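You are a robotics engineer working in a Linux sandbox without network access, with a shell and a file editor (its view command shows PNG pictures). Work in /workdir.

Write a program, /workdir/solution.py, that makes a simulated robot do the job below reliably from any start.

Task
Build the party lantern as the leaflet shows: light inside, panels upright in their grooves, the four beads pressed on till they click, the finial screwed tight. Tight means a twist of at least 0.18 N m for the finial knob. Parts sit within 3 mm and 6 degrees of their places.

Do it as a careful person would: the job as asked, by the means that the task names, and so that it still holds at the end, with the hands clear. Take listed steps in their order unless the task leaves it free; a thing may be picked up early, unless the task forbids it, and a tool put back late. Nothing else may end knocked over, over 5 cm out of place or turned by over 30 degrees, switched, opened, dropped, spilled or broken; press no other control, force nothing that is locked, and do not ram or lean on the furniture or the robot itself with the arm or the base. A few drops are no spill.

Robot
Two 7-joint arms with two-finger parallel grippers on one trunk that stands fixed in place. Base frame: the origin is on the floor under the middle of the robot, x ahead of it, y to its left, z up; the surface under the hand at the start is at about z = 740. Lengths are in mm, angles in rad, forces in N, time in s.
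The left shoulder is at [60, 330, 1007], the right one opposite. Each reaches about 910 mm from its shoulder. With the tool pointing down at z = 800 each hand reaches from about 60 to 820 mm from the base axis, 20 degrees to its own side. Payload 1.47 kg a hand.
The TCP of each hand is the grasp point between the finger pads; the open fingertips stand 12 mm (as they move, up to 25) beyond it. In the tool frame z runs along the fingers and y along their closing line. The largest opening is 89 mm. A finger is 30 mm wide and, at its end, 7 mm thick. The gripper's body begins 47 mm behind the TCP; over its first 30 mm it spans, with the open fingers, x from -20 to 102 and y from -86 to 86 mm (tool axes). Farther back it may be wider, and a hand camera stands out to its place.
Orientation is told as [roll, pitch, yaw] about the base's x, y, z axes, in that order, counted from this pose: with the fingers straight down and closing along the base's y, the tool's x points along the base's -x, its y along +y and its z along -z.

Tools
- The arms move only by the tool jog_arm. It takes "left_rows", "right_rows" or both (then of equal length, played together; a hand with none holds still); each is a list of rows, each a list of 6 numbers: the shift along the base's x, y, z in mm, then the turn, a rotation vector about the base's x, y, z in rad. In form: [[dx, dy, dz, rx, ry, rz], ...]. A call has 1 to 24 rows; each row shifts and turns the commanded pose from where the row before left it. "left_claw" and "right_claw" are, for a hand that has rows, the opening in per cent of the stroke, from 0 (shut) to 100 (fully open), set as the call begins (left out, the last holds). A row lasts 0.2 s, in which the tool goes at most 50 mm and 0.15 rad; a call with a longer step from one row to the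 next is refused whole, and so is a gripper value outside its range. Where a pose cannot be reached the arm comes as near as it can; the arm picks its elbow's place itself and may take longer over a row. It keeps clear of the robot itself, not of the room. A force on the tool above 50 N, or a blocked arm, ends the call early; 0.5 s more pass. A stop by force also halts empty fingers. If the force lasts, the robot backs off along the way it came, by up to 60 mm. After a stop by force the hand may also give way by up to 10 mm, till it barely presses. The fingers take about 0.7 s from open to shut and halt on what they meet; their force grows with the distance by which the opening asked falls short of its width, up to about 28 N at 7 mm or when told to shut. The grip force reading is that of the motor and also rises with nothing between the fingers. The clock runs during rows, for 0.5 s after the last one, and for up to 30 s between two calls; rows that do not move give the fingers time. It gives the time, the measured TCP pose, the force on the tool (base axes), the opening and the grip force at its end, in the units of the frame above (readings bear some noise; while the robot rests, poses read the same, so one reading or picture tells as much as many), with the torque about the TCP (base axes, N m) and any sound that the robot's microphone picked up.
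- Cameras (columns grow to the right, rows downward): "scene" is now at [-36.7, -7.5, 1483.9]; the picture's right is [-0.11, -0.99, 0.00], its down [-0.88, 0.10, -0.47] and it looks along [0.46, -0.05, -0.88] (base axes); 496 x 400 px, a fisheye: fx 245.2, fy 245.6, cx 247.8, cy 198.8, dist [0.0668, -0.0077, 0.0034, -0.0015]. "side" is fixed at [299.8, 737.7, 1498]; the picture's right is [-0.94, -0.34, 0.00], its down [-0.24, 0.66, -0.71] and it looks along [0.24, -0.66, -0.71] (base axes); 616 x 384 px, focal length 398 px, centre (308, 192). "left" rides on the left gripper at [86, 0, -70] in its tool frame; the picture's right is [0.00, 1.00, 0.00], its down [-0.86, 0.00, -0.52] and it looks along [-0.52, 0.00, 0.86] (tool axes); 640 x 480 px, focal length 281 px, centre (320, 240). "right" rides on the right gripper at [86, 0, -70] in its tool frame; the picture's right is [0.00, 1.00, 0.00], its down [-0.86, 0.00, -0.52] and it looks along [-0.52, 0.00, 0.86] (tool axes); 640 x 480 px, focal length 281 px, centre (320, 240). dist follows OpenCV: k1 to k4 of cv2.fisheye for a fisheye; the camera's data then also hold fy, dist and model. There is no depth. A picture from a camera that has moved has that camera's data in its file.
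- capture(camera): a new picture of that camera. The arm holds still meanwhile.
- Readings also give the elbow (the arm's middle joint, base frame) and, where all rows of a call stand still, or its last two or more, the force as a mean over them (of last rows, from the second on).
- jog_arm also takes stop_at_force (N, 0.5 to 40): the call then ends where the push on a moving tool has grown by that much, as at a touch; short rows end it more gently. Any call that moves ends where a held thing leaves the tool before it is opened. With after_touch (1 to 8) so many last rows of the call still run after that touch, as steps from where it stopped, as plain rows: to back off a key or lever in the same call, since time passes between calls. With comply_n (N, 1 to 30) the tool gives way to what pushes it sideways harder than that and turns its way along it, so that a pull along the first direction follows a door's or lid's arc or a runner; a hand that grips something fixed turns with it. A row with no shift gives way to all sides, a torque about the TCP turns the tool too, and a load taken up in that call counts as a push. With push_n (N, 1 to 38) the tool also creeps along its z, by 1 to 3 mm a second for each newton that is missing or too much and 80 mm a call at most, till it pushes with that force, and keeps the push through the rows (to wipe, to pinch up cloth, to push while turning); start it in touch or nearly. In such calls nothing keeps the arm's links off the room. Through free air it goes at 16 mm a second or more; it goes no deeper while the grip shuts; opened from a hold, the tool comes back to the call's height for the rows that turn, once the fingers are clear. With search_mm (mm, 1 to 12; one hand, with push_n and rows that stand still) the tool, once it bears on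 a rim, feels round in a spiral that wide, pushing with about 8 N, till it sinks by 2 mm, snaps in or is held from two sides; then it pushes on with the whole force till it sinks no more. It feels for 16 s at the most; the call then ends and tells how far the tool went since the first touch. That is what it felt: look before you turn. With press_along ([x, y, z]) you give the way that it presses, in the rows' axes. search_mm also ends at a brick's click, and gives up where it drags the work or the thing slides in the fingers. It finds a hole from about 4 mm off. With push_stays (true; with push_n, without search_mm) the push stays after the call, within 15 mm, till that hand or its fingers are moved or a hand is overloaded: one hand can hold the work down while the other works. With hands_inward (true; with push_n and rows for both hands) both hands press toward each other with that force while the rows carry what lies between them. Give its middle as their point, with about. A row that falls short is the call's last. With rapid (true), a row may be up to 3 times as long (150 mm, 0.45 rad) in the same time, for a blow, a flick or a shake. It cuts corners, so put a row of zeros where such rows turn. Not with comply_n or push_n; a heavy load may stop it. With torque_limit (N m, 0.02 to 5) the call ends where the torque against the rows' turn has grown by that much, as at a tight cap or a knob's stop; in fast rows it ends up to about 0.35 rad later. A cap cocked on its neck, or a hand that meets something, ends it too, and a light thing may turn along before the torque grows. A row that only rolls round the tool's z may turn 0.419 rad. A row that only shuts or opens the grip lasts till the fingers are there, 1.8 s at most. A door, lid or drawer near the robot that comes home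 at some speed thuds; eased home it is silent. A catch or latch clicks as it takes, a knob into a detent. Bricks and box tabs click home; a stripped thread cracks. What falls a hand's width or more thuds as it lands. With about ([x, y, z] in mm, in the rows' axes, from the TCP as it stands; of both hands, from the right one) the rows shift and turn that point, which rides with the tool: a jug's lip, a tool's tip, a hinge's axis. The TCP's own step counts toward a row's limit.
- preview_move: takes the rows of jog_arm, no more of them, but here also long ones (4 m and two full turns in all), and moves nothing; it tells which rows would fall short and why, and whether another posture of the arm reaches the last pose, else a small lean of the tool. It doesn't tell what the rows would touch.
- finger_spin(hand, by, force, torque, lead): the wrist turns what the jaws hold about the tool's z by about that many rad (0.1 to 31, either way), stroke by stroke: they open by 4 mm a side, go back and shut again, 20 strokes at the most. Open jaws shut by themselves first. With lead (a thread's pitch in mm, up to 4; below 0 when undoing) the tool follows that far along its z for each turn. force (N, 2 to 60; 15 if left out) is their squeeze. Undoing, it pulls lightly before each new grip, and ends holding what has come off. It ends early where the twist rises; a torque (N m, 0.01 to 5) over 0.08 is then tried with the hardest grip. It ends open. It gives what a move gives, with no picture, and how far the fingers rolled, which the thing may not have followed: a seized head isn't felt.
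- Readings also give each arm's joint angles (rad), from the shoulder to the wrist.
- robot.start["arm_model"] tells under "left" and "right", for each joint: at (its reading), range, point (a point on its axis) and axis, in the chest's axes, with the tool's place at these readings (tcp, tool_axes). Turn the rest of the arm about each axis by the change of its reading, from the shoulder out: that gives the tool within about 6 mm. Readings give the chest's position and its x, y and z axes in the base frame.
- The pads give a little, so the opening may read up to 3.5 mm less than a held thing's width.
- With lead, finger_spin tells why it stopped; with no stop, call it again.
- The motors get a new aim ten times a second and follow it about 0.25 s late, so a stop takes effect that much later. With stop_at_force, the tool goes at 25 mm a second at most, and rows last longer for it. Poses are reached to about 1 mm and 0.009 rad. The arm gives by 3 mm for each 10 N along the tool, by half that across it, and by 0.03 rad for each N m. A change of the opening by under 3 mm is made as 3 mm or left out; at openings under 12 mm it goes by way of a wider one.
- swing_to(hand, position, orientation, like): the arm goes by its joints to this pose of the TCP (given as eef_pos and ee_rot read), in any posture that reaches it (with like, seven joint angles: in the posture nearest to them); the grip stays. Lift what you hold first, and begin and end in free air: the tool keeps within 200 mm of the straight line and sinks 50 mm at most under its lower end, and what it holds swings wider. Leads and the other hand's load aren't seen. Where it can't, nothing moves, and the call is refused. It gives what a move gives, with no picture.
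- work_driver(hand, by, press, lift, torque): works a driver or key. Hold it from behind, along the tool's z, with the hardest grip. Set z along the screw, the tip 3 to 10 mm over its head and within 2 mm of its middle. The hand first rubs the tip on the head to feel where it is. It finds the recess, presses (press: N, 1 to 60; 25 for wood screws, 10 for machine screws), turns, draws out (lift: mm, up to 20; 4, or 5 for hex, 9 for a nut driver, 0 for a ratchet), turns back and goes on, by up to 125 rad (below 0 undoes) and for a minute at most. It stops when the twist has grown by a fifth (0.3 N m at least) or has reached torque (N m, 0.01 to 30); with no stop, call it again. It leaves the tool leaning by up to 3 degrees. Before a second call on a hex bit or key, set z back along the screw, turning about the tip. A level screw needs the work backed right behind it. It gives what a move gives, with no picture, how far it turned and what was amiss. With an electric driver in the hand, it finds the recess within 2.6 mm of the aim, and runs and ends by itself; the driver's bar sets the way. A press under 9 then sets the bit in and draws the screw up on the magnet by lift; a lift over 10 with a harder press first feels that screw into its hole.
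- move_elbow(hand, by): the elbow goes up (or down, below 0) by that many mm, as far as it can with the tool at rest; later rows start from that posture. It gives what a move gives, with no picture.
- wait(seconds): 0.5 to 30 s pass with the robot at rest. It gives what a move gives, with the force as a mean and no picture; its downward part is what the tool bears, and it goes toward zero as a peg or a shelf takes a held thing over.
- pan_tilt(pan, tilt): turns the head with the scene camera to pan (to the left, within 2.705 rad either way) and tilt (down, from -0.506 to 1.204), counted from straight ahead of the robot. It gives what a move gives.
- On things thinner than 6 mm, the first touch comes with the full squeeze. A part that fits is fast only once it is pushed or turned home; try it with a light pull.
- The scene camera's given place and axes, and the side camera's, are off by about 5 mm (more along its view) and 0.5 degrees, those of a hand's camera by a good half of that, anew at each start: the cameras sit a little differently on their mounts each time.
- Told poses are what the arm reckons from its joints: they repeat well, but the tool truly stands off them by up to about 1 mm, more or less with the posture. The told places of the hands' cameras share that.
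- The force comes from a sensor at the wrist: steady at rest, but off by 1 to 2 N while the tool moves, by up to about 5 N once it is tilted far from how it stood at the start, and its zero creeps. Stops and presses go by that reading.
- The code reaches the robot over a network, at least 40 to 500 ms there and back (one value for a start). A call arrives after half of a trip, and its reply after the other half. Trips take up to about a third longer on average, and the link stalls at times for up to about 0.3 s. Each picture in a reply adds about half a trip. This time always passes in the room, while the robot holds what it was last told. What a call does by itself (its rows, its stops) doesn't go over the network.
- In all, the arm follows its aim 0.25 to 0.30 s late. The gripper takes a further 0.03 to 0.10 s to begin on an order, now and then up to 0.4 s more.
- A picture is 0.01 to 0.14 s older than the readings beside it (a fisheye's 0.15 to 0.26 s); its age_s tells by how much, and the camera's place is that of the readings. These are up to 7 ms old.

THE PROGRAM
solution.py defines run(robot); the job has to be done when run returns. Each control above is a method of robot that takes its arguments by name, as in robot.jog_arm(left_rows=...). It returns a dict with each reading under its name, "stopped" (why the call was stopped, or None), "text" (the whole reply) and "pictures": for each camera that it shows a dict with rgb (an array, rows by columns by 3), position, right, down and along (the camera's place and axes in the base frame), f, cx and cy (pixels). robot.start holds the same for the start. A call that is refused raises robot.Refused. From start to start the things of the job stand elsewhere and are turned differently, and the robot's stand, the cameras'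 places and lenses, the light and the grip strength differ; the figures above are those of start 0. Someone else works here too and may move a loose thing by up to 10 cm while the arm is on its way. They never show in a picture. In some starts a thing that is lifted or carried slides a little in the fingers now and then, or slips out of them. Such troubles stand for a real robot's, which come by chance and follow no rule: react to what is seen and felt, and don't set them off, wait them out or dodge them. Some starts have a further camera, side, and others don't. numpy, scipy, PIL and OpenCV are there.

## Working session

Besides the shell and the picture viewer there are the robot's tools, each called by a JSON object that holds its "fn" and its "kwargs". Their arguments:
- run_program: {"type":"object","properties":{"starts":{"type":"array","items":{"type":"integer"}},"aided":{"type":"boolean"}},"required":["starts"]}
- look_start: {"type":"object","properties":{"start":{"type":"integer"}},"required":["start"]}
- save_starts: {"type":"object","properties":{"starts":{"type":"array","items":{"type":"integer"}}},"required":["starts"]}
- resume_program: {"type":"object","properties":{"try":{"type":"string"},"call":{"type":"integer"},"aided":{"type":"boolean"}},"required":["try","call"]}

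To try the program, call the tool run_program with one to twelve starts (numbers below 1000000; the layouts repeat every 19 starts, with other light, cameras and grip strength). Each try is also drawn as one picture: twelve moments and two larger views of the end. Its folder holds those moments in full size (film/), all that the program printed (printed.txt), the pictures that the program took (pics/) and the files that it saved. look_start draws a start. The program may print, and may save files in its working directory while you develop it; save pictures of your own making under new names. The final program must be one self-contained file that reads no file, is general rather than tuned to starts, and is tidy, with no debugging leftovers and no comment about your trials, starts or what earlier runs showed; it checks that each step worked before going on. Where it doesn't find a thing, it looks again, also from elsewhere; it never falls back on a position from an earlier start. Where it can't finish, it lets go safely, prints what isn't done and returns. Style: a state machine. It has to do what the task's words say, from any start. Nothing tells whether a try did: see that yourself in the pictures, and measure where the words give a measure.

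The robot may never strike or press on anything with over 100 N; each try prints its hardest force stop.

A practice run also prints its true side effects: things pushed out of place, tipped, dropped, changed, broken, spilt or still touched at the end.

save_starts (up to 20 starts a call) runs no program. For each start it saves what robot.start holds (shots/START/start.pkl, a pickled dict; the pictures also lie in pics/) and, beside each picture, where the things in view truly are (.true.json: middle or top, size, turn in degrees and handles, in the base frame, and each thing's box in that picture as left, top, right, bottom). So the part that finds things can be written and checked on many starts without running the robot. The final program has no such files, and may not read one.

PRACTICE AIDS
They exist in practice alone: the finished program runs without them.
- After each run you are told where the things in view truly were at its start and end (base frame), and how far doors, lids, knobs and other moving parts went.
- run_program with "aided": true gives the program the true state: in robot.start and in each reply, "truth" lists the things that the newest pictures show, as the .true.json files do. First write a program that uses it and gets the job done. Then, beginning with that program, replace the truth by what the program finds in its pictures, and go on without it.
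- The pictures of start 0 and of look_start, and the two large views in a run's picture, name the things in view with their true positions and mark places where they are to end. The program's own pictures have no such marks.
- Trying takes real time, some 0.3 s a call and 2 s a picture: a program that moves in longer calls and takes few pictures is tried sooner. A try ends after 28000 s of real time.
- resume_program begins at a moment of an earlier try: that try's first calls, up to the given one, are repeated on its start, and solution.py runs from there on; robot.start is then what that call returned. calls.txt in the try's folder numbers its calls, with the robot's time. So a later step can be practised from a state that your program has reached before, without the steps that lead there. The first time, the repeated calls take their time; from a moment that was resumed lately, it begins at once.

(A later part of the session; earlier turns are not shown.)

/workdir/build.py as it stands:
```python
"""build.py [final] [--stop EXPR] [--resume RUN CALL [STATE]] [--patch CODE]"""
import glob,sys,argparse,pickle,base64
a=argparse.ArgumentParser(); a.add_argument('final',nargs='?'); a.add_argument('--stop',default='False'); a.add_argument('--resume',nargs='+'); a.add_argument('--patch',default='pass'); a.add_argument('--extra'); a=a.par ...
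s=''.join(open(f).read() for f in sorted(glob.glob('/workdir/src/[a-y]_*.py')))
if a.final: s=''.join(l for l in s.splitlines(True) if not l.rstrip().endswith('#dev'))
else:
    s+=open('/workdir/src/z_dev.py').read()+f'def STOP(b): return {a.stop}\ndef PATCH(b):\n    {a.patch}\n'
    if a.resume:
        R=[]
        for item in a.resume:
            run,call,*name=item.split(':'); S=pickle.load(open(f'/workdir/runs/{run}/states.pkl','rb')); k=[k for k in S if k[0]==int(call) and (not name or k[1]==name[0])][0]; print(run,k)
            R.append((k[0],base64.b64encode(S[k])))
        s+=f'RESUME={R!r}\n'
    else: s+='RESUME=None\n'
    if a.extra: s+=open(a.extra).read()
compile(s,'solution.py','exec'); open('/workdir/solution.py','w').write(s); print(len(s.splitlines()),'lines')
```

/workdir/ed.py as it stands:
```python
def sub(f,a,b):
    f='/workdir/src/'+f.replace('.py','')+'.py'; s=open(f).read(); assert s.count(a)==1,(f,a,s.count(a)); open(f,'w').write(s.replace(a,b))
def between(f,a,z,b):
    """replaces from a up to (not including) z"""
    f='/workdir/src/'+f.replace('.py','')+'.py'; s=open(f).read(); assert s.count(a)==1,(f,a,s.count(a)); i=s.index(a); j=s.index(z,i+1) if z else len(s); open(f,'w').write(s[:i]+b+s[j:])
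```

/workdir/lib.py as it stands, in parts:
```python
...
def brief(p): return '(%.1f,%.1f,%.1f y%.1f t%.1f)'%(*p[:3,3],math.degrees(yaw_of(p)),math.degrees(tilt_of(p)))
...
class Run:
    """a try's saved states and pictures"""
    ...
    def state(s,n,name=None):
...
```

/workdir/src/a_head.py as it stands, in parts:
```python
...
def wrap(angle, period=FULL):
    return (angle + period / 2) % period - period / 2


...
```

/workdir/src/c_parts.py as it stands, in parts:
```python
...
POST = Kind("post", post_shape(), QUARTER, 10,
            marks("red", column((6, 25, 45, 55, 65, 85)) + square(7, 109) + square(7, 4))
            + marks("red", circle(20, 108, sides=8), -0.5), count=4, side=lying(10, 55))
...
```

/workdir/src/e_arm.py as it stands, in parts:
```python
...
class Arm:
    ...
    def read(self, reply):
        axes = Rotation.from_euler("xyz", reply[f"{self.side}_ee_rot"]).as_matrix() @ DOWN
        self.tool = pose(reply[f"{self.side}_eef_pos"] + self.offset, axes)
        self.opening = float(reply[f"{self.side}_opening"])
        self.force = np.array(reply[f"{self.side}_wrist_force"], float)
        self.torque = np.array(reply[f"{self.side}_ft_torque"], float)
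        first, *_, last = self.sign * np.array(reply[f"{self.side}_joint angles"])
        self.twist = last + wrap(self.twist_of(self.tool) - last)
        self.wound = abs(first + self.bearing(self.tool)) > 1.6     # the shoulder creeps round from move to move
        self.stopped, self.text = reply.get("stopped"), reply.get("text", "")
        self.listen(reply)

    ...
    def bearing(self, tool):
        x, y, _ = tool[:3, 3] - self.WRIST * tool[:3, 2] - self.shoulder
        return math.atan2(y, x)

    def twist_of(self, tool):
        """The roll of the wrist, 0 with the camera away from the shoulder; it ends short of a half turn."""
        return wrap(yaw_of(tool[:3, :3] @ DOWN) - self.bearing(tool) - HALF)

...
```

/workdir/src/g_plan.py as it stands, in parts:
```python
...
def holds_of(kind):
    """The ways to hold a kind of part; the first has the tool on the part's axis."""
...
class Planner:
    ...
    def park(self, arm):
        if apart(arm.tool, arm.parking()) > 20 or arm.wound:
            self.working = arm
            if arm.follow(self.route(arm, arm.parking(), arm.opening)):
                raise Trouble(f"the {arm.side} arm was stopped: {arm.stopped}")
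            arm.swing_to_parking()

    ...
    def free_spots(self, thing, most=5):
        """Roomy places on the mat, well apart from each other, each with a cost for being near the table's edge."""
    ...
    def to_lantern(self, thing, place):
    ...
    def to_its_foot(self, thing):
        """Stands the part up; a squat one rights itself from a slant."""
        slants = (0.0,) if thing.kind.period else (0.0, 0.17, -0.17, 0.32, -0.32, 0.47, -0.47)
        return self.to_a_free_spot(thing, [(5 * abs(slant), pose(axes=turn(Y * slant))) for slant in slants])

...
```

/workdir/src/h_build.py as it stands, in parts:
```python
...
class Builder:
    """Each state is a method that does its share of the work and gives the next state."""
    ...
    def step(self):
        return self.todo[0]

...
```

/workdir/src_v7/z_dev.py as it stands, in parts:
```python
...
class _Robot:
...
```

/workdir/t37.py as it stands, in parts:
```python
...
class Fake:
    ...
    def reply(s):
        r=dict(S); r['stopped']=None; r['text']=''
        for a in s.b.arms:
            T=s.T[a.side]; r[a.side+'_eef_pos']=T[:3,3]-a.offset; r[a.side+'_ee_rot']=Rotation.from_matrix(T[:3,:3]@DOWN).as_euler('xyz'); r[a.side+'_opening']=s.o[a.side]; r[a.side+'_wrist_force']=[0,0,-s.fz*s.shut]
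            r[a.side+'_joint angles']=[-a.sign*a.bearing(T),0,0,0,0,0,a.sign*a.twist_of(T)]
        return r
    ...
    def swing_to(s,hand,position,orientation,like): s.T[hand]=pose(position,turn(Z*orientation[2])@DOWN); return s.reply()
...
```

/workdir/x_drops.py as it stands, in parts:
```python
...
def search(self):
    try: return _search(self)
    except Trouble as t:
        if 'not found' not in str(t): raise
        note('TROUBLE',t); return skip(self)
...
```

```bash
cd /workdir && cat src/c_parts.py | sed -n 1,300p
```

```text
# ------------------------------------------------------------------ the hand

STROKE = 89.0
MOUNT = pose((86.3, 0, -70.2), turn(Y * -0.5438) @ turn(Z * QUARTER))       # the camera's told pose on the tool


def tip_reach(opening):
    """How far the fingertips stand beyond the TCP."""
    return math.sqrt(55.0 ** 2 - (opening / 2 - 9.0) ** 2) - 30.04


def finger_shape():
    """The finger on the tool's +y side, with the middle of its pad's end at the origin."""
    def slab(half, faces, end, radius, back):
        arc = [(half - radius + radius * math.cos(a), end - radius + radius * math.sin(a))
               for a in np.linspace(0, QUARTER, 4)] + [(half, back)]
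        return [(side * x, y, z) for x, z in arc for side in (-1, 1) for y in faces]

    shape = Shape(1.0)
    shape.solid(slab(14.8, (0, 3.7), -0.9, 3, -39), "dark", lambda p: p[2] > -35)
    shape.solid(slab(16, (3.7, 7), 0.4, 4, -40), "dark", lambda p: p[2] > -17)
    shape.solid(box((-8, 8), (7, 12.5), (-40, -9)), "dark", None)
    shape.solid(box((-17, 17), (2, 20), (-58, -41)), "dark", None)
    return shape.finish()


def palm_shape():
    """The gripper's body with its camera and the wrist."""
    shape = Shape(3.0)
    shape.solid(box((-22, 22), (-52, 52), (-47,)) + box((-37, 37), (-52, 52), (-150,)), "white", None)
    shape.solid(box((-57, -30), (-17, 17), (-125, -80)), "dark", None)
    shape.solid(box((72, 105), (-14, 14), (-100, -78)) + box((90, 96), (-14, 14), (-65,)), "dark", None)
    shape.solid(box((72,), (-8, 8), (-100, -85)) + box((37,), (-8, 8), (-132, -115)), "dark", None)
    shape.solid(turned([(42, -150), (48, -290)], sides=8), "white", None)
    return shape.finish()


FINGER, PALM = finger_shape(), palm_shape()
LINK = Shape(3.0).solid(box((-16, 16), (2, 20), (-44,)) + box((-16, 16), (45,), (-60, -85))
                        + box((-16, 16), (8,), (-85,)), "dark", None).finish()
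CUFF = Shape(20.0).solid(box((-29, 29), (-52, 52), (-60, -46.5)), "white", None).finish()     # the palm's edge, in view
FOREARM = Shape(8.0).solid(turned([(55, -45), (55, 350)], sides=8), "white", None).finish()


def finger_poses(tool, opening):
    return [tool @ upright((0, side * opening / 2, tip_reach(opening)), QUARTER * (1 - side))
            for side in (1, -1)]


def hand_bodies(tool, opening):
    """The two fingers, then the rest of the hand, as (shape, pose) pairs."""
    fingers = finger_poses(tool, opening)
    return [(shape, at) for shape in (FINGER, LINK) for at in fingers] + [(PALM, tool)]


@functools.lru_cache(maxsize=None)
def hand_shapes(opening):
    """The fingers as one shape and the rest of the hand as another, in the tool's frame."""
    bodies = hand_bodies(np.eye(4), opening)
    return joined(bodies[:2]), joined(bodies[2:])


# ------------------------------------------------------------------ the kit

TABLE, MAT = 740.0, 749.0               # levels
PLATE, ROD_TOP = 20.0, 146.0            # heights in the lantern's base
RACK_TOP = 19.0
RODS = [(55.0 * i, 55.0 * j) for i, j in CORNERS]


def base_shape():
    shape = Shape(3.0).solid(square(75, 0) + square(75, PLATE), "brown", None)
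    shape.rim(square(75, PLATE)[::-1], Z, "brown")
    for rod in RODS:
        shape.solid(turned([(2.5, PLATE), (2.5, ROD_TOP - 2), (1.2, ROD_TOP)], rod, 12), "gold",
                    lambda p: p[2] > PLATE + 5)
        shape.rim(square(10.3, PLATE, rod), Z, "brown")
    return shape.solid(turned([(23.9, PLATE), (23.9, PLATE + 5.6)]), "gold").finish()


def light_shape():
    shape = Shape(2.0).solid(turned([(19, 0), (19, 28), (18.3, 28.7), (16.5, 29)]), "white")
    shape.rim(circle(16.1, 29), Z, "white")
    flame = turned([(3.3, 32.3), (4.1, 34.8), (3.5, 39.3), (0.6, 46.3)], sides=12)
    return shape.solid(flame, "gold", lambda p: p[2] > 32.8).finish()


def post_shape():
    shape = Shape(2.0).solid(square(6, 0) + square(6, 110), "red", None)
    for i, j in CORNERS:
        shape.solid(box((2.7 * i, 10 * i), (2.7 * j, 10 * j), (0, 110)), "red",
                    lambda p: abs(p[:2]).max() > 6.5 and 0 < p[2] < 110)
    quarter = np.array([(10, 10), (10, 2.7), (6, 2.7), (6, -2.7), (10, -2.7)], float)
    outline = np.vstack([quarter @ turn(Z * k * QUARTER)[:2, :2] for k in range(4)])
    shape.rim(np.c_[outline, np.full(20, 110)], Z, "gleam").rim(circle(3.05, 110, sides=12), Z, "gleam")
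    for k in range(4):
        side = upright((0, 0, 0), k * QUARTER)
        for left in (-10, 2.7):
            face = apply(side, [(10, left, 0), (10, left, 110), (10, left + 7.3, 110), (10, left + 7.3, 0)])
            shape.rim(face, side[:3, 0], "red", lambda p: p[2] < 0.1)
    return shape.rim(np.c_[outline[::-1], np.zeros(20)], -Z, "gleam").finish()


def panel_shape():
    shape = Shape(1.0).solid(box((-48, 48), (-2, 2), (0, 101)), "gold", lambda p: p[2] < 101 or abs(p[0]) < 48)
    top = [(48 * i, 2 * j, 101) for i, j in CORNERS[::-1]]
    return shape.rim(top, Z, "gleam", lambda p: abs(p[0]) > 47.9).finish()


def rack_shape():
    shape = Shape(3.0).solid(box((-49, 49), (-10.5, 10.5), (0, RACK_TOP)), "dark", None)
    return shape.rim([(49 * i, 2.5 * j, RACK_TOP) for i, j in CORNERS], Z, "gleam").rim(
        [(49 * i, 10 * j, RACK_TOP) for i, j in CORNERS[::-1]], Z, "gleam").finish()


def frame_shape():
    shape = Shape(3.0)
    for side in (1, -1):
        shape.solid(box((35.3 * side, 72 * side), (-72, 72), (0, 12)), "brown", None)
        shape.solid(box((-35.3, 35.3), (35.3 * side, 72 * side), (0, 12)), "brown", None)
    shape.rim(square(71.9, 12)[::-1], Z, "brown").rim(square(35.3, 12), Z, "brown")
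    for rod in RODS:
        shape.rim(circle(3.5, 12, rod, 12), Z, "brown")
    return shape.finish()


def bead_shape():
    return Shape(1.5).solid(turned([(9, 0), (9, 15), (6.4, 18.6), (2.5, 20.8)]), "gold").finish()


def large_roof_shape():
    shape = Shape(2.5)
    shape.solid(square(66, 33) + square(66, 36.6) + square(38, 45), "green", None)
    shape.solid(square(38, 45) + square(18, 56), "green", None)
    shape.rim(square(66, 36.6)[::-1], Z, "green", lambda p: abs(p[:2]).min() < 62)
    shape.solid(square(18, 56) + square(18, 76), "red", lambda p: p[2] > 59)
    shape.solid(square(5, 76) + square(5, 90) + square(3, 96), "red", lambda p: 77 < p[2] < 95.9)
    shape.solid(turned([(2.5, 96), (2.5, 109), (1.8, 110)], sides=12), "gold", lambda p: p[2] > 97)
    shape.solid(square(32, 0) + square(39.5, 7.5) + square(39.5, 33), "red", None)
    return shape.finish()


def small_roof_shape():
    shape = Shape(2.0).solid(square(40, 0) + square(40, 2.7) + square(11, 12), "green", None)
    shape.rim(square(40, 2.7)[::-1], Z, "green", lambda p: abs(p[:2]).min() < 36)
    shape.solid(square(11, 12) + square(11, 26), "red", lambda p: p[2] > 15)
    return shape.rim(square(5.5, 26), Z, "red").finish()


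def finial_shape():
    shape = Shape(1.5)
    shape.solid(turned([(10.4, 0), (12.9, 3.2), (12.9, 13.4), (9.6, 16.7), (6.3, 19)]), "gold", lambda p: p[2] < 18.9)
    shape.solid(turned([(6.3, 19), (8.3, 23.9), (5.7, 30.1), (0.6, 35)]), "gold", lambda p: p[2] > 19.1)
    return shape.finish()


def marks(tone, points, weight=1.0):
    """Points at which a thing shows the tone or, with a weight below 0, doesn't."""
    return [(*point, TONES.index(tone), weight) for point in points]


def border(half, z, along):
    """Points on the sides of a square."""
    return [p for t in along for p in ((half, t, z), (-half, t, z), (t, half, z), (t, -half, z))]


def column(heights, x=0.0, y=0.0):
    return [(x, y, z) for z in heights]


def lying(radius, middle, axis=Y):
    """The pose of a part that lies on its side."""
    return pose(Z * radius, turn(axis * QUARTER)) @ pose(-Z * middle)


class Kind:
    """A sort of thing.

    period is the turn about its axis after which it looks the same (0 if it is round).
    Its marks within core of the middle show however it is turned.  rests are the poses
    in which it can stand or lie, each with the headings that differ.
    """

    def __init__(self, name, shape, period, core, signs, count=1, side=None, headings=None):
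        self.name, self.shape, self.period, self.core, self.count = name, shape, period, core, count
        self.marks = np.array(signs, float)
        if headings is None:
            headings = np.arange(0, period or 0.1, QUARTER / 12)
        self.rests = [(np.eye(4), headings)]
        self.flip = pose(Z * shape.hulls[0][:, 2].max(), turn(Y * HALF))     # turns its body end for end
        if side is not None:
            self.rests.append((side, np.arange(0, FULL, FULL / (48 if period else 12))))

    def ways_to_lie(self, middle):
        """Poses with its middle at this point: upright, and on its side, level or slanting."""
        turns = [turn(Z * yaw) @ turn(Y * tilt) for tilt in (1.15, QUARTER, 2.0) for yaw in np.arange(16) * FULL / 16]
        return [pose(middle, axes) @ pose(-self.shape.middle) for axes in [np.eye(3), *turns]]

    def twins(self, at):
        """The poses that look the same as this one."""
        if not self.period and tilt_of(at) > 0.1:
            at = self.nearest(at, pose(axes=turn(rotation_onto(Z, at[:3, 2]))
                                       @ turn(Z * math.atan2(at[1, 2], at[0, 2]))))
        ends = [at, at @ self.flip] if self is POST and tilt_of(at) > 1 else [at]
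        return [end @ upright((0, 0, 0), yaw) for end in ends
                for yaw in np.arange(0, FULL - 0.01, self.period or FULL / 24)]

    def nearest(self, at, like):
        """Of the poses that look the same as at, the one that is turned most like the other."""
        yaw = yaw_of(inverse(at) @ like)
        return at @ upright((0, 0, 0), yaw - wrap(yaw, self.period) if self.period else yaw)


BASE = Kind("base", base_shape(), QUARTER, 70,
            marks("brown", circle(66, PLATE, sides=8) + border(69, PLATE, (-68, -35, 35)))
            + marks("gold", circle(23, 25, sides=6) + [(*rod, z) for rod in RODS for z in (60, 100, 138)])
            + marks("brown", border(86, PLATE, (-60, 0, 60)), -0.4))
LIGHT = Kind("light", light_shape(), 0, 15,
             marks("white", circle(14, 21, sides=6) + circle(12, 10, sides=6)) + marks("gold", column((35, 38)), 3)
             + marks("white", circle(32, 22, sides=8), -0.85), side=lying(19, 15))
POST = Kind("post", post_shape(), QUARTER, 10,
            marks("red", column((6, 25, 45, 55, 65, 85)) + square(7, 109) + square(7, 4))
            + marks("red", circle(20, 108, sides=8), -0.5), count=4, side=lying(10, 55))
PANEL = Kind("panel", panel_shape(), HALF, 5,
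             marks("gold", [(x, 0, 99) for x in range(-44, 45, 11)] + column((40, 60, 80), 45)
                   + column((40, 60, 80), -45)) + marks("gold", [(-58, 0, 99), (58, 0, 99)], -1), count=4)
FRAME = Kind("top frame", frame_shape(), QUARTER, 62,
             marks("brown", circle(61, 12, sides=8) + border(67, 12, (-66, -35, 35)) + border(41, 12, (-40, 0)))
             + marks("brown", border(82, 12, (-60, 0, 60)) + square(20, 12), -0.7))
BEAD = Kind("bead", bead_shape(), 0, 12,
            marks("gold", circle(6, 11, sides=6) + column((4, 17))) + marks("gold", circle(19, 10, sides=10), -0.7),
            count=4, side=lying(9, 10))
LARGE_ROOF = Kind("large roof", large_roof_shape(), QUARTER, 60,
                  marks("green", border(59, 38, (-45, 0, 45)) + border(42, 44, (0,))) + marks("red", square(11, 75))
                  + marks("green", border(76, 36, (-55, 0, 55)), -0.7))
SMALL_ROOF = Kind("small roof", small_roof_shape(), QUARTER, 36,
                  marks("green", border(33, 4, (-22, 0, 22))) + marks("red", square(7, 24))
                  + marks("green", border(50, 3, (-32, 0, 32)), -0.7))
FINIAL = Kind("finial", finial_shape(), 0, 12,
              marks("gold", circle(10, 8, sides=6) + column((3, 14, 22, 26, 29)))
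              + marks("gold", circle(24, 8, sides=10), -0.5), side=lying(12.9, 8))
KNOBS = (BEAD, FINIAL)      # these two may be taken for each other
LONG = (POST, PANEL)        # these two may slide far in the fingers, or swing there
BROAD = (FRAME, LARGE_ROOF, SMALL_ROOF)     # these may come to rest askew on other things

# The blossoms on either face of a panel, as x and z, and its poses on each of its four edges.
BLOSSOMS = np.array([(26, 81), (-24.3, 52.3), (27.7, 24.7), (-16.3, 74.3), (11.3, 66.7), (-6, 37.7), (17.3, 39.7)])
ON_EDGE = [pose(Z * (48 if k % 2 else 50.5), turn(Y * k * QUARTER)) @ pose(-PANEL.shape.middle) for k in range(4)]

# The posts stand on a row of pins on the mat and the panels in a row of racks beside them.
# The mat's frame has its origin under the first pin.
MAT_MIDDLE, MAT_HALF, MAT_CORNER = np.array([90.0, -155.0]), np.array([159.5, 379.0]), 18.0
STORED = ([(POST, upright((60.0 * k, 0, 0))) for k in range(4)]
          + [(PANEL, upright((60.0 * k, 130, 0), QUARTER)) for k in range(4)])
HOLDERS = {POST: Shape().solid(square(2, 0) + square(2, 26), "dark", None).finish(), PANEL: rack_shape()}
STORE = Kind("rows of posts and panels", joined((kind.shape, at) for kind, at in STORED), FULL, 10,
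             [(*apply(at, mark[:3]), *mark[3:]) for kind, at in STORED for mark in kind.marks],
             headings=np.arange(-0.6, 0.61, 0.025))
LEAFLET = Kind("leaflet", Shape(5.0).solid(box((-8, 180), (-220, 220), (0,)) + box((-8,), (-220, 220), (15,))
                                           + box((152, 180), (-220, 220), (272,)), "paper", None).finish(), FULL, 30,
               marks("paper", [(x, y, 10 + 1.56 * x) for x in (4, 20, 50) for y in np.linspace(-195, 195, 9)])
               + marks("paper", [(-16, y, 0) for y in np.linspace(-195, 195, 14)]
                       + [(x, y, 10 + 1.56 * x) for x in (4, 20) for y in (-235, 235)], -1),
               headings=np.arange(-0.6, 0.61, 0.04))


# The steps of the leaflet, each with the part's place in the base's frame, and for each
# kind the heights above its place at which it passes a rim; the first has to be met exactly.
Step = namedtuple("Step", "kind place")
FRAME_FOOT, ROOF_FOOT = 122.0, 126.5
STEPS = ([Step(LIGHT, upright(Z * PLATE))]
         + [Step(POST, upright((*rod, FRAME_FOOT - 110))) for rod in RODS]
         + [Step(PANEL, upright(55 * heading(k * QUARTER) + Z * PLATE, (k + 1) * QUARTER)) for k in range(4)]
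         + [Step(FRAME, upright(Z * FRAME_FOOT))]
         + [Step(BEAD, upright((*rod, FRAME_FOOT + 12.7))) for rod in RODS]
         + [Step(LARGE_ROOF, upright(Z * ROOF_FOOT)), Step(SMALL_ROOF, upright(Z * (ROOF_FOOT + 76))),
            Step(FINIAL, upright(Z * (ROOF_FOOT + 102)))])
RIMS = {LIGHT: (5.6,), POST: (134, 8), PANEL: (102, 126), FRAME: (24,), BEAD: (11, 6), LARGE_ROOF: (7.5,),
        SMALL_ROOF: (34, 20, 14), FINIAL: (8,)}

# The heights at which a part that falls on the lantern is caught, once these kinds are on.
DECKS = {POST: ROD_TOP, FRAME: FRAME_FOOT + 12, LARGE_ROOF: ROOF_FOOT + 45}

# How a part is taken: the fingers close along its y to this width, on one of the points
# touches (the best first), which lies bite behind their tips.
Grip = namedtuple("Grip", "width bite touches")
GRIPS = {LIGHT: Grip(38, 11, [(0, 0, 20)]),
         POST: Grip(20, 16, [(0, 0, z) for z in (91, 73, 55)]),
         PANEL: Grip(4, 18, [(x, 0, z) for z in (70, 86) for x in (0, -20, 20)]),
         FRAME: Grip(36.7, 6, [(0, -53.65, 7)]),
         BEAD: Grip(18, 7, [(0, 0, 9.5)]),
         LARGE_ROOF: Grip(36, 9, [(0, 0, 68)]),
         SMALL_ROOF: Grip(22, 6.5, [(0, 0, 21)]),
         FINIAL: Grip(25.8, 7.5, [(0, 0, 10)])}
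```

```bash
cd /workdir && cp -r src src_v8 && python3 - <<'E'
from ed import *
sub('e_arm','''        first, *_, last = self.sign * np.array(reply[f"{self.side}_joint angles"])
        self.twist = last + wrap(self.twist_of(self.tool) - last)
        self.wound = abs(first + self.bearing(self.tool)) > 1.6     # the shoulder creeps round from move to move
''','''        joints = reply[f"{self.side}_joint angles"]
        self.twist = self.sign * joints[6] + wrap(self.twist_of(self.tool) - self.sign * joints[6])
        crept = abs(self.sign * joints[0] + self.bearing(self.tool)) > 1.6      # the shoulder, from move to move
        self.wound = crept or joints[5] < 0 or abs(joints[4]) > 1.6             # a steep lean may flip the wrist
''')
E
cat > x_flip.py <<'E'

def run(robot):
    r=_Robot(robot); b=Builder(r)
    for arm,like in ((b.arms[1],[-0.43,1.16,1.35,1.59,1.97,-1.37,-2.61]),(b.arms[0],[-0.43,1.16,1.35,1.59,1.97,-1.37,-2.61])):
        other=[a for a in b.arms if a is not arm][0]
        b.planner.park(other)
        for lk in (like,[0.05,-0.72,-0.44,2.23,2.86,-1.58,0.0],[0.05,-0.72,-0.44,2.23,-2.9,-1.58,0.0]):
          try:
            arm.read(r.swing_to(hand=arm.side,position=[480,198*arm.sign,1000],orientation=[0,0,-2.6*-arm.sign],like=lk)); arm.aim=arm.tool
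            print(arm.side,'wound',arm.wound)
            b.planner.park(arm); print('after',arm.wound)
          except Exception as e: print('EXC',repr(e)[:300])
E
python3 build.py --extra x_flip.py; grep -n "joint" start0/*.json 2>/dev/null | head -3; python3 - <<'E'
import pickle
s=pickle.load(open('/workdir/shots/0/start.pkl','rb'))
for j in s['arm_model']['right']['joints'] if isinstance(s['arm_model']['right'],dict) and 'joints' in s['arm_model']['right'] else s['arm_model']['right']: print(j)
E
```

```text
2512 lines
at
range
point
axis
slides
tcp
tool_axes
```

{"fn": "run_program", "kwargs": {"starts": [0], "aided": true}}

```text
start 0: the program ran to its end; ended at 70 s after 20 calls; force stops 0; side effects: none; picture: runs/024_start0/film.png
truly, at the start (base frame, mm): lantern base middle [542.0, 142.0, 822.0], turned -88.0 degrees; battery light middle [373.0, -258.0, 768.0], turned 118.0 degrees; lantern post middle [408.0, 293.0, 804.0], turned -88.0 degrees; lantern post middle [468.0, 295.0, 804.0], turned -88.0 degrees; lantern post middle [528.0, 297.0, 804.0], turned -88.0 degrees; lantern post middle [588.0, 299.0, 804.0], turned -88.0 degrees; blossom panel middle [402.0, 423.0, 799.0], turned -88.0 degrees; blossom panel middle [462.0, 425.0, 799.0], turned -88.0 degrees; blossom panel middle [522.0, 427.0, 799.0], turned -88.0 degrees; blossom panel middle [582.0, 428.0, 799.0], turned -88.0 degrees; top frame middle [586.0, -42.0, 755.0], turned -88.0 degrees; large roof middle [420.0, -36.0, 804.0], turned 82.0 degrees; small roof middle [666.0, -240.0, 761.0], turned -86.0 degrees; corner bead middle [351.0, 305.0, 759.0], turned 140.0 degrees; corner bead middle [439.0, 371.0, 759.0], turned -100.0 degrees; corner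 bead middle [322.0, 382.0, 749.0], turned 68.0 degrees
truly, at the end (base frame, mm): lantern base middle [542.0, 142.0, 822.0], turned -88.0 degrees; battery light middle [373.0, -258.0, 768.0], turned 118.0 degrees; lantern post middle [408.0, 293.0, 804.0], turned -88.0 degrees; lantern post middle [468.0, 295.0, 804.0], turned -88.0 degrees; lantern post middle [528.0, 297.0, 804.0], turned -88.0 degrees; lantern post middle [588.0, 299.0, 804.0], turned -88.0 degrees; blossom panel middle [402.0, 423.0, 799.0], turned -88.0 degrees; blossom panel middle [462.0, 425.0, 799.0], turned -88.0 degrees; blossom panel middle [522.0, 427.0, 799.0], turned -88.0 degrees; blossom panel middle [582.0, 428.0, 799.0], turned -88.0 degrees; top frame middle [586.0, -42.0, 755.0], turned -88.0 degrees; large roof middle [420.0, -36.0, 804.0], turned 82.0 degrees; small roof middle [666.0, -240.0, 761.0], turned -86.0 degrees; corner bead middle [351.0, 305.0, 759.0], turned 140.0 degrees; corner bead middle [439.0, 371.0, 759.0], turned -100.0 degrees; corner bead middle [322.0, 382.0, 749.0], turned 68.0 degrees
right wound True
after False
right wound False
after False
right wound False
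after False
left wound True
after False
left wound False
after False
left wound True
after False
```

```bash
cd /workdir && cut -c1-330 runs/024_start0/log.txt | sed -E 's/F\[.*\] o/ o/' | cut -c1-260; python3 - <<'E'
import pickle
s=pickle.load(open('/workdir/shots/0/start.pkl','rb'))
print(s['arm_model']['right']['range'])
E
```

```text
1 jog_arm left_rows=[-60.2 208.2 -4.1 0 0 1.8]x16 -> t3.9 [299.2 500.6 1090.2] [-0.003 0 1.8]  o88.7 j7 0.15,-0.75,-0.49,2.23,-0.33,1.60,-1.62 TEXT left joints allow a turn about the tool's z of: [2.618, -6.283] KEYS {"left joints allow a turn about the tool's
2 swing_to hand=left position=[300.0, 500.0, 1090.0] orientation=[0.0, 0.0, 1.7578895909858643] like=[0.05, -0.72, -0.44, 2.23, -0.28, 1.58, -1.67] -> t5.0 [300.1 499.9 1090.5] [-0.003 -0.002 1.8]  o88.7 j7 0.05,-0.72,-0.44,2.23,-0.28,1.58,-1.67
3 swing_to hand=right position=[480, -198, 1000] orientation=[0, 0, -2.6] like=[-0.43, 1.16, 1.35, 1.59, 1.97, -1.37, -2.61] -> t9.4 [480.2 -198.0 999.6] [0.003 0.002 -2.6]  o88.7 j7 -0.48,0.93,1.58,1.50,2.21,-1.62,-2.65
4 jog_arm right_rows=[-181.3 -302.0 90.3 0.003 0.003 -0.921]x13 -> t12.9 [298.4 -500.3 1090.4] [0 0.002 2.8]  o88.7 j7 -2.05,0.63,2.07,1.86,2.60,-1.61,-2.66 TEXT right joints allow a turn about the tool's z of: [6.283, -0.349] KEYS {"right joints allow a turn 
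5 swing_to hand=right position=[300.0, -500.0, 1090.0] orientation=[0.0, 0.0, 2.7612612053029006] like=[0.05, -0.72, -0.44, 2.23, -0.28, 1.58, 0.09403451089082132] -> t19.9 [300.0 -500.3 1090.2] [0 0.002 2.8]  o88.7 j7 0.03,-0.71,-0.42,2.23,-0.27,1.57,0.07
6 swing_to hand=right position=[480, -198, 1000] orientation=[0, 0, -2.6] like=[0.05, -0.72, -0.44, 2.23, 2.86, -1.58, 0.0] -> t22.2 [480.0 -197.4 999.7] [0 -0.003 -2.6]  o88.7 j7 -0.38,-0.15,0.65,2.07,0.09,1.19,-0.32
7 jog_arm right_rows=[-181.1 -302.6 90.2 0.001 -0.003 -0.922]x13 -> t25.6 [298.6 -500.1 1089.9] [-0.002 0.005 2.8]  o88.7 j7 -0.75,-0.63,0.09,2.24,0.05,1.52,-0.30 TEXT right joints allow a turn about the tool's z of: [4.712, -4.363] KEYS {"right joints allow a
8 swing_to hand=right position=[300.0, -500.0, 1090.0] orientation=[0.0, 0.0, 2.768567804742278] like=[0.05, -0.72, -0.44, 2.23, -0.28, 1.58, 0.08672791145144382] -> t27.4 [300.1 -499.9 1090.3] [0 0.005 2.8]  o88.7 j7 0.02,-0.71,-0.42,2.23,-0.27,1.57,0.07
9 swing_to hand=right position=[480, -198, 1000] orientation=[0, 0, -2.6] like=[0.05, -0.72, -0.44, 2.23, -2.9, -1.58, 0.0] -> t29.2 [479.9 -197.0 999.7] [0.006 -0.003 -2.6]  o88.7 j7 0.80,-0.13,-0.46,2.07,-0.07,1.19,-0.18
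10 jog_arm right_rows=[-181.0 -303.0 90.2 0.007 -0.002 -0.926]x13 -> t32.8 [298.6 -501.8 1090.0] [-0.005 0 2.8]  o88.7 j7 0.27,-0.79,-0.56,2.22,-0.38,1.63,0.21 TEXT right joints allow a turn about the tool's z of: [4.712, -4.363] KEYS {"right joints allow a tu
11 swing_to hand=right position=[300.0, -500.0, 1090.0] orientation=[0.0, 0.0, 2.765688302065552] like=[0.05, -0.72, -0.44, 2.23, -0.28, 1.58, 0.08960741412816992] -> t34.0 [300.0 -499.9 1090.6] [0.002 0.002 2.8]  o88.7 j7 0.03,-0.71,-0.42,2.23,-0.27,1.57,0.07
12 swing_to hand=left position=[480, 198, 1000] orientation=[0, 0, 2.6] like=[-0.43, 1.16, 1.35, 1.59, 1.97, -1.37, -2.61] -> t38.8 [480.1 197.9 999.8] [0 0 2.6]  o88.7 j7 -0.48,0.94,1.59,1.50,2.20,-1.63,-2.64
13 jog_arm left_rows=[-181.0 302.0 90.0 0 0 0.92]x13 -> t42.3 [299.0 501.0 1090.0] [0.002 0 -2.8]  o88.7 j7 -2.04,0.63,2.07,1.86,2.60,-1.61,-2.66 TEXT left joints allow a turn about the tool's z of: [0.349, -6.283] KEYS {"left joints allow a turn about the too
14 swing_to hand=left position=[300.0, 500.0, 1090.0] orientation=[0.0, 0.0, -2.7638582916510983] like=[0.05, -0.72, -0.44, 2.23, -0.28, 1.58, 0.0914374245426241] -> t47.9 [299.6 500.4 1090.1] [0 0.005 -2.8]  o88.7 j7 0.02,-0.71,-0.42,2.23,-0.27,1.57,0.08
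15 swing_to hand=left position=[480, 198, 1000] orientation=[0, 0, 2.6] like=[0.05, -0.72, -0.44, 2.23, 2.86, -1.58, 0.0] -> t50.9 [480.1 198.2 999.7] [-0.002 0 2.6]  o88.7 j7 -0.37,-0.15,0.64,2.07,0.09,1.19,-0.31
16 jog_arm left_rows=[-181.0 301.7 90.1 -0.002 0 0.921]x13 -> t55.1 [298.9 499.9 1090.8] [0.003 -0.004 -2.8]  o88.7 j7 -0.75,-0.62,0.09,2.24,0.05,1.53,-0.30 TEXT left joints allow a turn about the tool's z of: [4.363, -4.712] KEYS {"left joints allow a turn ab
17 swing_to hand=left position=[300.0, 500.0, 1090.0] orientation=[0.0, 0.0, -2.7640284436510387] like=[0.05, -0.72, -0.44, 2.23, -0.28, 1.58, 0.09126727254268369] -> t56.9 [299.6 500.2 1090.4] [-0.002 0.002 -2.8]  o88.7 j7 0.02,-0.71,-0.42,2.23,-0.27,1.57,0.0
18 swing_to hand=left position=[480, 198, 1000] orientation=[0, 0, 2.6] like=[0.05, -0.72, -0.44, 2.23, -2.9, -1.58, 0.0] -> t61.8 [479.7 197.6 1000.1] [0 -0.004 2.6]  o88.7 j7 -2.06,-0.84,1.67,1.48,-2.31,-1.56,2.25
19 jog_arm left_rows=[-180.6 302.3 89.7 -0.001 -0.004 0.922]x13 -> t65.3 [298.7 500.6 1089.8] [-0.003 0.002 -2.8]  o88.7 j7 -1.99,-0.33,1.06,1.83,-2.86,-1.48,2.54 TEXT left joints allow a turn about the tool's z of: [5.76, -0.873] KEYS {"left joints allow a tu
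20 swing_to hand=left position=[300.0, 500.0, 1090.0] orientation=[0.0, 0.0, -2.7616555796829414] like=[0.05, -0.72, -0.44, 2.23, -0.28, 1.58, 0.09364013651078013] -> t70.3 [300.5 499.9 1089.8] [0 0.004 -2.8]  o88.7 j7 0.02,-0.71,-0.42,2.23,-0.27,1.57,0.07
[[-3.05433, 3.05433], [-2.02458, 2.05949], [-3.05433, 3.05433], [-0.05236, 3.15905], [-3.05433, 3.05433], [-1.65806, 3.10669], [-3.05433, 3.05433]]
```

```bash
cd /workdir && python3 - <<'E'
import glob,re,numpy as np,collections
for f in sorted(glob.glob('runs/02[0-3]*/log.txt')+glob.glob('runs/019*/log.txt')):
    c=collections.Counter(); st=''
    for l in open(f):
        if l.startswith('=='): st=l.split()[1]
        m=re.search(r'-> t[\d.]+ (\[.*?\]) (\[.*?\]).* j7 ([-0-9.,]*)',l)
        if m and re.search('_rows|hand=',l):
            j=np.array(m[3].split(','),float)
            if j[5]<0 or abs(j[4])>1.6: c[st]+=1
    if c: print(f[5:17],dict(c))
E
cat t36.py | head -60; python3 lg.py 023_start14 -g "plan|TROUBLE|inspected|DROP|drop" -w 170 | head -60
```

```text
019_start59/ {'carry': 2, 'set_down': 4}
019_start61/ {'carry': 2, 'set_down': 5}
019_start63/ {'carry': 2, 'set_down': 4}
019_start66/ {'carry': 2, 'set_down': 4}
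019_start67/ {'carry': 3, 'set_down': 4}
019_start71/ {'carry': 3, 'set_down': 4}
022_start10/ {'approach': 1, 'reach': 2, 'grasp': 3}
022_start11/ {'carry': 3, 'set_down': 4}
022_start13/ {'carry': 6, 'set_down': 12}
022_start15/ {'carry': 2, 'set_down': 4}
022_start4/l {'reach': 4, 'grasp': 3}
022_start5/l {'reach': 2, 'grasp': 2}
023_start0/l {'approach': 1, 'reach': 2, 'grasp': 2}
023_start1/l {'approach': 1, 'reach': 3, 'grasp': 3, 'carry': 4, 'set_down': 8}
023_start11/ {'carry': 4, 'set_down': 8}
023_start12/ {'carry': 2, 'set_down': 4}
023_start16/ {'carry': 2, 'set_down': 4}
023_start17/ {'carry': 4, 'set_down': 8}
023_start2/l {'carry': 2, 'set_down': 4}
023_start9/l {'carry': 30, 'set_down': 70, 'inspect': 27, 'approach': 13, 'reach': 26, 'grasp': 39}
from lib import *
import lib
class Fake:
    def preview_move(s,**k): return {'text':'ok'}
r=Run('022_start10'); b=r.state(405,'make_room'); sc=b.scene; pl=b.planner; th=b.thing; pl.hand_over_to=lambda a:None
for arm in b.arms: arm.robot=Fake()
def show(tag):
    t=time.time(); p=pl.plan(th,b.step.place); print(tag,'%.1fs'%(time.time()-t),p and (p.seats,'%.2f %.1f %.1f'%(p.hold.lean,p.hold.cost,p.pick.cost),brief(p.pick.part@p.hold.tool@pose(axes=DOWN))),flush=True)
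show('wedged')
rng=np.random.default_rng(int(sys.argv[1])); n=0
while n<int(sys.argv[2]):
    ob=pl.obstacles(th); a=rng.uniform(0,6.3)
    at=upright(apply(sc.mat,(*(MAT_MIDDLE+(rng.uniform(-1,1,2)*(130,200))+(0,150)),0)),a)@BEAD.rests[1][0]
    if ob.room([(BEAD.shape,at)],3)<2: continue
    d=heading(a+QUARTER)
    while ob.room([(BEAD.shape,at)],3)>0.8 and sc.beyond_mat(at[None,:3,3])[0]<-10: at=shifted(at,d*1.0)
    if sc.beyond_mat(at[None,:3,3])[0]>=-10: continue
    near=min(sc.bodies(th),key=lambda x:clearance(BEAD.shape,at,*x,5))[0]
    th.pose=at; n+=1; show('%s %s'%({id(HOLDERS[PANEL]):'rack',id(HOLDERS[POST]):'pin',id(sc.lantern):'base'}.get(id(near),'loose'),apply(inverse(sc.mat),th.middle)[:2].round()))
# 023_start14
26  plan light right 0.97 lean 0.00 0.00 (328.3,-293.0,782.0 y123.6 t0.0) (427.0,26.0,802.0 y-179.6 t0.1) ok
36  FORCED DROP light 30 (420.8,4.5,918.6 y177.3 t0.2)
38  TROUBLE forced drop
46  inspected light (325.1,-81.8,768.0 y40.9 t90.0) 0.90 0.91 headroom 0.00
48  plan light right 11.16 lean 90.00 0.80 (340.0,-62.3,786.4 y-139.1 t15.0) (410.7,-302.3,787.6 y-120.0 t63.1) ok
68  inspected light (414.6,-298.8,749.0 y-1.0 t0.0) 0.92 0.81 headroom 0.00
70  plan light right 0.64 lean 0.00 0.00 (414.6,-298.8,782.0 y-166.0 t0.0) (427.0,26.0,802.0 y-89.6 t0.1) ok
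92  plan post left 1.21 lean 0.00 0.50 (475.5,184.8,849.0 y-178.8 t0.0) (481.7,81.4,860.8 y-179.6 t0.1) ok
102  FORCED DROP post 0.90 (482.0,81.7,919.3 y-179.7 t0.1)
104  TROUBLE forced drop
113  inspected post (481.6,83.0,769.0 y27.1 t0.0) 0.83 0.77 headroom 0.00
115  plan post left 0.78 lean 0.00 0.00 (481.6,83.0,869.0 y-152.9 t0.0) (482.1,82.6,860.3 y-179.6 t0.1) ok
135  plan post left 0.55 lean 0.00 0.00 (355.6,182.3,849.0 y-178.8 t0.0) (372.7,81.6,860.7 y-179.8 t0.2) ok
145  FORCED DROP post 0.60 (355.6,180.3,918.5 y-179.4 t0.3)
147  TROUBLE forced drop
160  plan post left 0.52 lean 0.00 0.00 (359.8,167.6,849.0 y-169.9 t0.0) (372.6,82.0,860.5 y-179.8 t0.0) ok
179  plan post left 0.58 lean 0.00 0.00 (415.5,183.5,849.0 y-178.8 t0.0) (372.8,-27.9,860.5 y180.0 t0.1) ok
189  FORCED DROP post 30 (377.7,-5.1,918.9 y179.5 t0.2)
191  TROUBLE forced drop
203  inspected post (377.2,-0.7,773.7 y90.0 t37.5) 0.75 0.78 headroom -1.61
205  plan post left 5.72 lean 30.00 1.10 (375.0,57.2,865.7 y90.3 t7.5) (372.8,-37.9,868.8 y90.0 t30.1) ok
225  plan post left 0.63 lean 0.00 0.00 (295.6,181.1,849.0 y91.2 t0.0) (483.5,-27.4,860.9 y90.1 t0.1) ok
235  FORCED DROP post 15 (473.7,-17.9,919.1 y90.2 t0.3)
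237  TROUBLE forced drop
252  inspected post (599.5,103.0,750.0 y-131.8 t90.0) 0.64 0.91 headroom -9.00
254  plan post left 10.56 lean 90.00 5.80 (577.5,78.4,770.0 y48.2 t0.0) (552.3,219.6,779.0 y60.0 t0.0) ok
261  inspected post (598.4,102.0,750.5 y-136.1 t83.8) 0.74 0.88 headroom -0.46
263  plan post left 4.62 lean 90.00 1.30 (541.3,29.5,780.5 y-130.0 t9.0) (561.3,235.2,779.0 y60.0 t0.0) ok
284  inspected post (514.6,153.6,759.0 y60.6 t90.0) 0.94 0.93 headroom 0.00
286  plan post left 1.35 lean 90.00 1.10 (559.3,232.8,779.0 y-119.4 t0.0) (517.6,182.5,779.0 y150.0 t0.0) ok
306  inspected post (535.0,172.2,759.0 y150.5 t90.0) 0.95 0.93 headroom 0.00
308  plan post left 1.38 lean 90.00 1.10 (518.4,181.6,779.0 y150.5 t0.0) (559.3,231.8,779.0 y-120.0 t0.0) ok
328  inspected post (515.5,154.8,759.0 y60.3 t90.0) 0.98 0.88 headroom 0.00
330  plan post left 1.35 lean 90.00 1.10 (560.6,233.9,779.0 y-119.7 t0.0) (517.6,182.5,779.0 y150.0 t0.0) ok
350  inspected post (534.4,172.6,759.0 y150.0 t90.0) 0.95 0.93 headroom 0.00
352  plan post left 1.38 lean 90.00 1.10 (518.0,182.1,779.0 y150.0 t0.0) (559.3,231.8,779.0 y-120.0 t0.0) ok
372  inspected post (570.0,248.7,759.0 y-119.8 t90.0) 0.98 0.93 headroom 0.00
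374  plan post left 1.35 lean 90.00 1.10 (560.5,232.2,779.0 y-119.8 t0.0) (517.6,182.5,779.0 y150.0 t0.0) ok
394  inspected post (439.9,226.5,759.0 y-29.3 t90.0) 0.96 0.93 headroom 0.00
396  plan post left 1.38 lean 90.00 1.10 (519.2,181.9,779.0 y150.7 t0.0) (559.3,231.8,779.0 y-120.0 t0.0) ok
408  TROUBLE the post has left the fingers
416  inspected post (592.6,252.8,750.0 y-107.2 t90.0) 0.90 0.93 headroom 0.00
418  plan post left 1.41 lean 90.00 1.10 (587.0,234.7,770.0 y-107.2 t0.0) (517.6,182.5,779.0 y150.0 t0.0) ok
```

```bash
cd /workdir && cat > t39.py <<'E'
from lib import *
class Fake:
    def preview_move(s,**k): return {'text':'ok'}
r=Run('023_start14'); b=r.state(306,'choose'); sc=b.scene; pl=b.planner; th=b.thing; pl.hand_over_to=lambda a:None
for arm in b.arms: arm.robot=Fake()
print('base',brief(sc.base),'mat',brief(sc.mat))
for t in sc.loose: print(t.kind.name,brief(t.pose))
print([(round(c,1),s.round()) for c,s in pl.free_spots(th)])
print([(round(c,1),s.round()) for c,s in pl.free_spots(th,12)])
print([(round(math.degrees(h.lean)),round(h.cost,1)) for h in holds_of(POST) if h.lean>0.7][:200:4])
t=time.time(); print(pl.to_lantern(th,b.step.place)); print(pl.to_its_foot(th),time.time()-t)
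E
python3 t39.py
```

```text
base (427.7,28.4,748.2 y0.0 t0.1) mat (295.6,181.1,749.0 y1.2 t0.0)
panel (292.9,311.0,749.0 y91.2 t0.0)
panel (352.9,312.3,749.0 y91.2 t0.0)
panel (412.9,313.5,749.0 y91.2 t0.0)
panel (472.8,314.8,749.0 y91.2 t0.0)
large roof (301.2,-170.2,749.0 y0.5 t0.0)
top frame (466.2,-158.1,749.0 y0.5 t0.0)
small roof (539.2,-339.0,749.0 y9.0 t0.0)
finial (265.5,-272.2,761.9 y-100.7 t90.0)
bead (391.1,143.1,749.0 y-9.9 t0.0)
bead (286.2,23.5,749.0 y-0.3 t0.0)
bead (285.0,229.9,749.0 y-5.7 t0.0)
bead (226.2,328.9,749.0 y-95.7 t0.0)
post (535.0,172.2,759.0 y150.5 t90.0)
[(np.float64(0.0), array([ 414., -297.,  749.])), (np.float64(0.0), array([514., 153., 749.])), (np.float64(0.0), array([514., 228., 749.])), (np.float64(1.2), array([289., 103., 749.])), (np.float64(0.0), array([439., 228., 749.]))]
[(np.float64(0.0), array([ 414., -297.,  749.])), (np.float64(0.0), array([514., 153., 749.])), (np.float64(0.0), array([514., 228., 749.])), (np.float64(1.2), array([289., 103., 749.])), (np.float64(0.0), array([439., 228., 749.])), (np.float64(0.7), array([ 339., -297.,  749.])), (np.float64(0.0), array([439., 153., 749.])), (np.float64(1.3), array([289., -47., 749.])), (np.float64(0.3), array([364., 228., 749.])), (np.float64(0.0), array([514., 378., 749.])), (np.float64(0.6), array([339., 153., 749.]))]
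[(45, np.float64(0.0)), (45, np.float64(0.4)), (45, np.float64(4.7)), (45, np.float64(9.0)), (45, np.float64(9.4)), (45, np.float64(0.2)), (45, np.float64(4.5)), (45, np.float64(4.9)), (45, np.float64(9.2)), (60, np.float64(0.0)), (60, np.float64(0.4)), (60, np.float64(4.7)), (60, np.float64(9.0)), (60, np.float64(9.4)), (60, np.float64(0.2)), (60, np.float64(4.5)), (60, np.float64(4.9)), (60, np.float64(9.2)), (70, np.float64(0.0)), (70, np.float64(0.4)), (70, np.float64(4.7)), (70, np.float64(9.0)), (70, np.float64(9.4)), (70, np.float64(0.2)), (70, np.float64(4.5)), (70, np.float64(4.9)), (70, np.float64(9.2)), (80, np.float64(0.0)), (80, np.float64(0.4)), (80, np.float64(4.7)), (80, np.float64(9.0)), (80, np.float64(9.4)), (80, np.float64(0.2)), (80, np.float64(4.5)), (80, np.float64(4.9)), (80, np.float64(9.2)), (90, np.float64(0.0)), (90, np.float64(0.4)), (90, np.float64(4.7)), (90, np.float64(9.0)), (90, np.float64(9.4)), (90, np.float64(0.2)), (90, np.float64(4.5)), (90, np.float64(4.9)), (90, np.float64(9.2))]
None
None 0.9787895679473877
```

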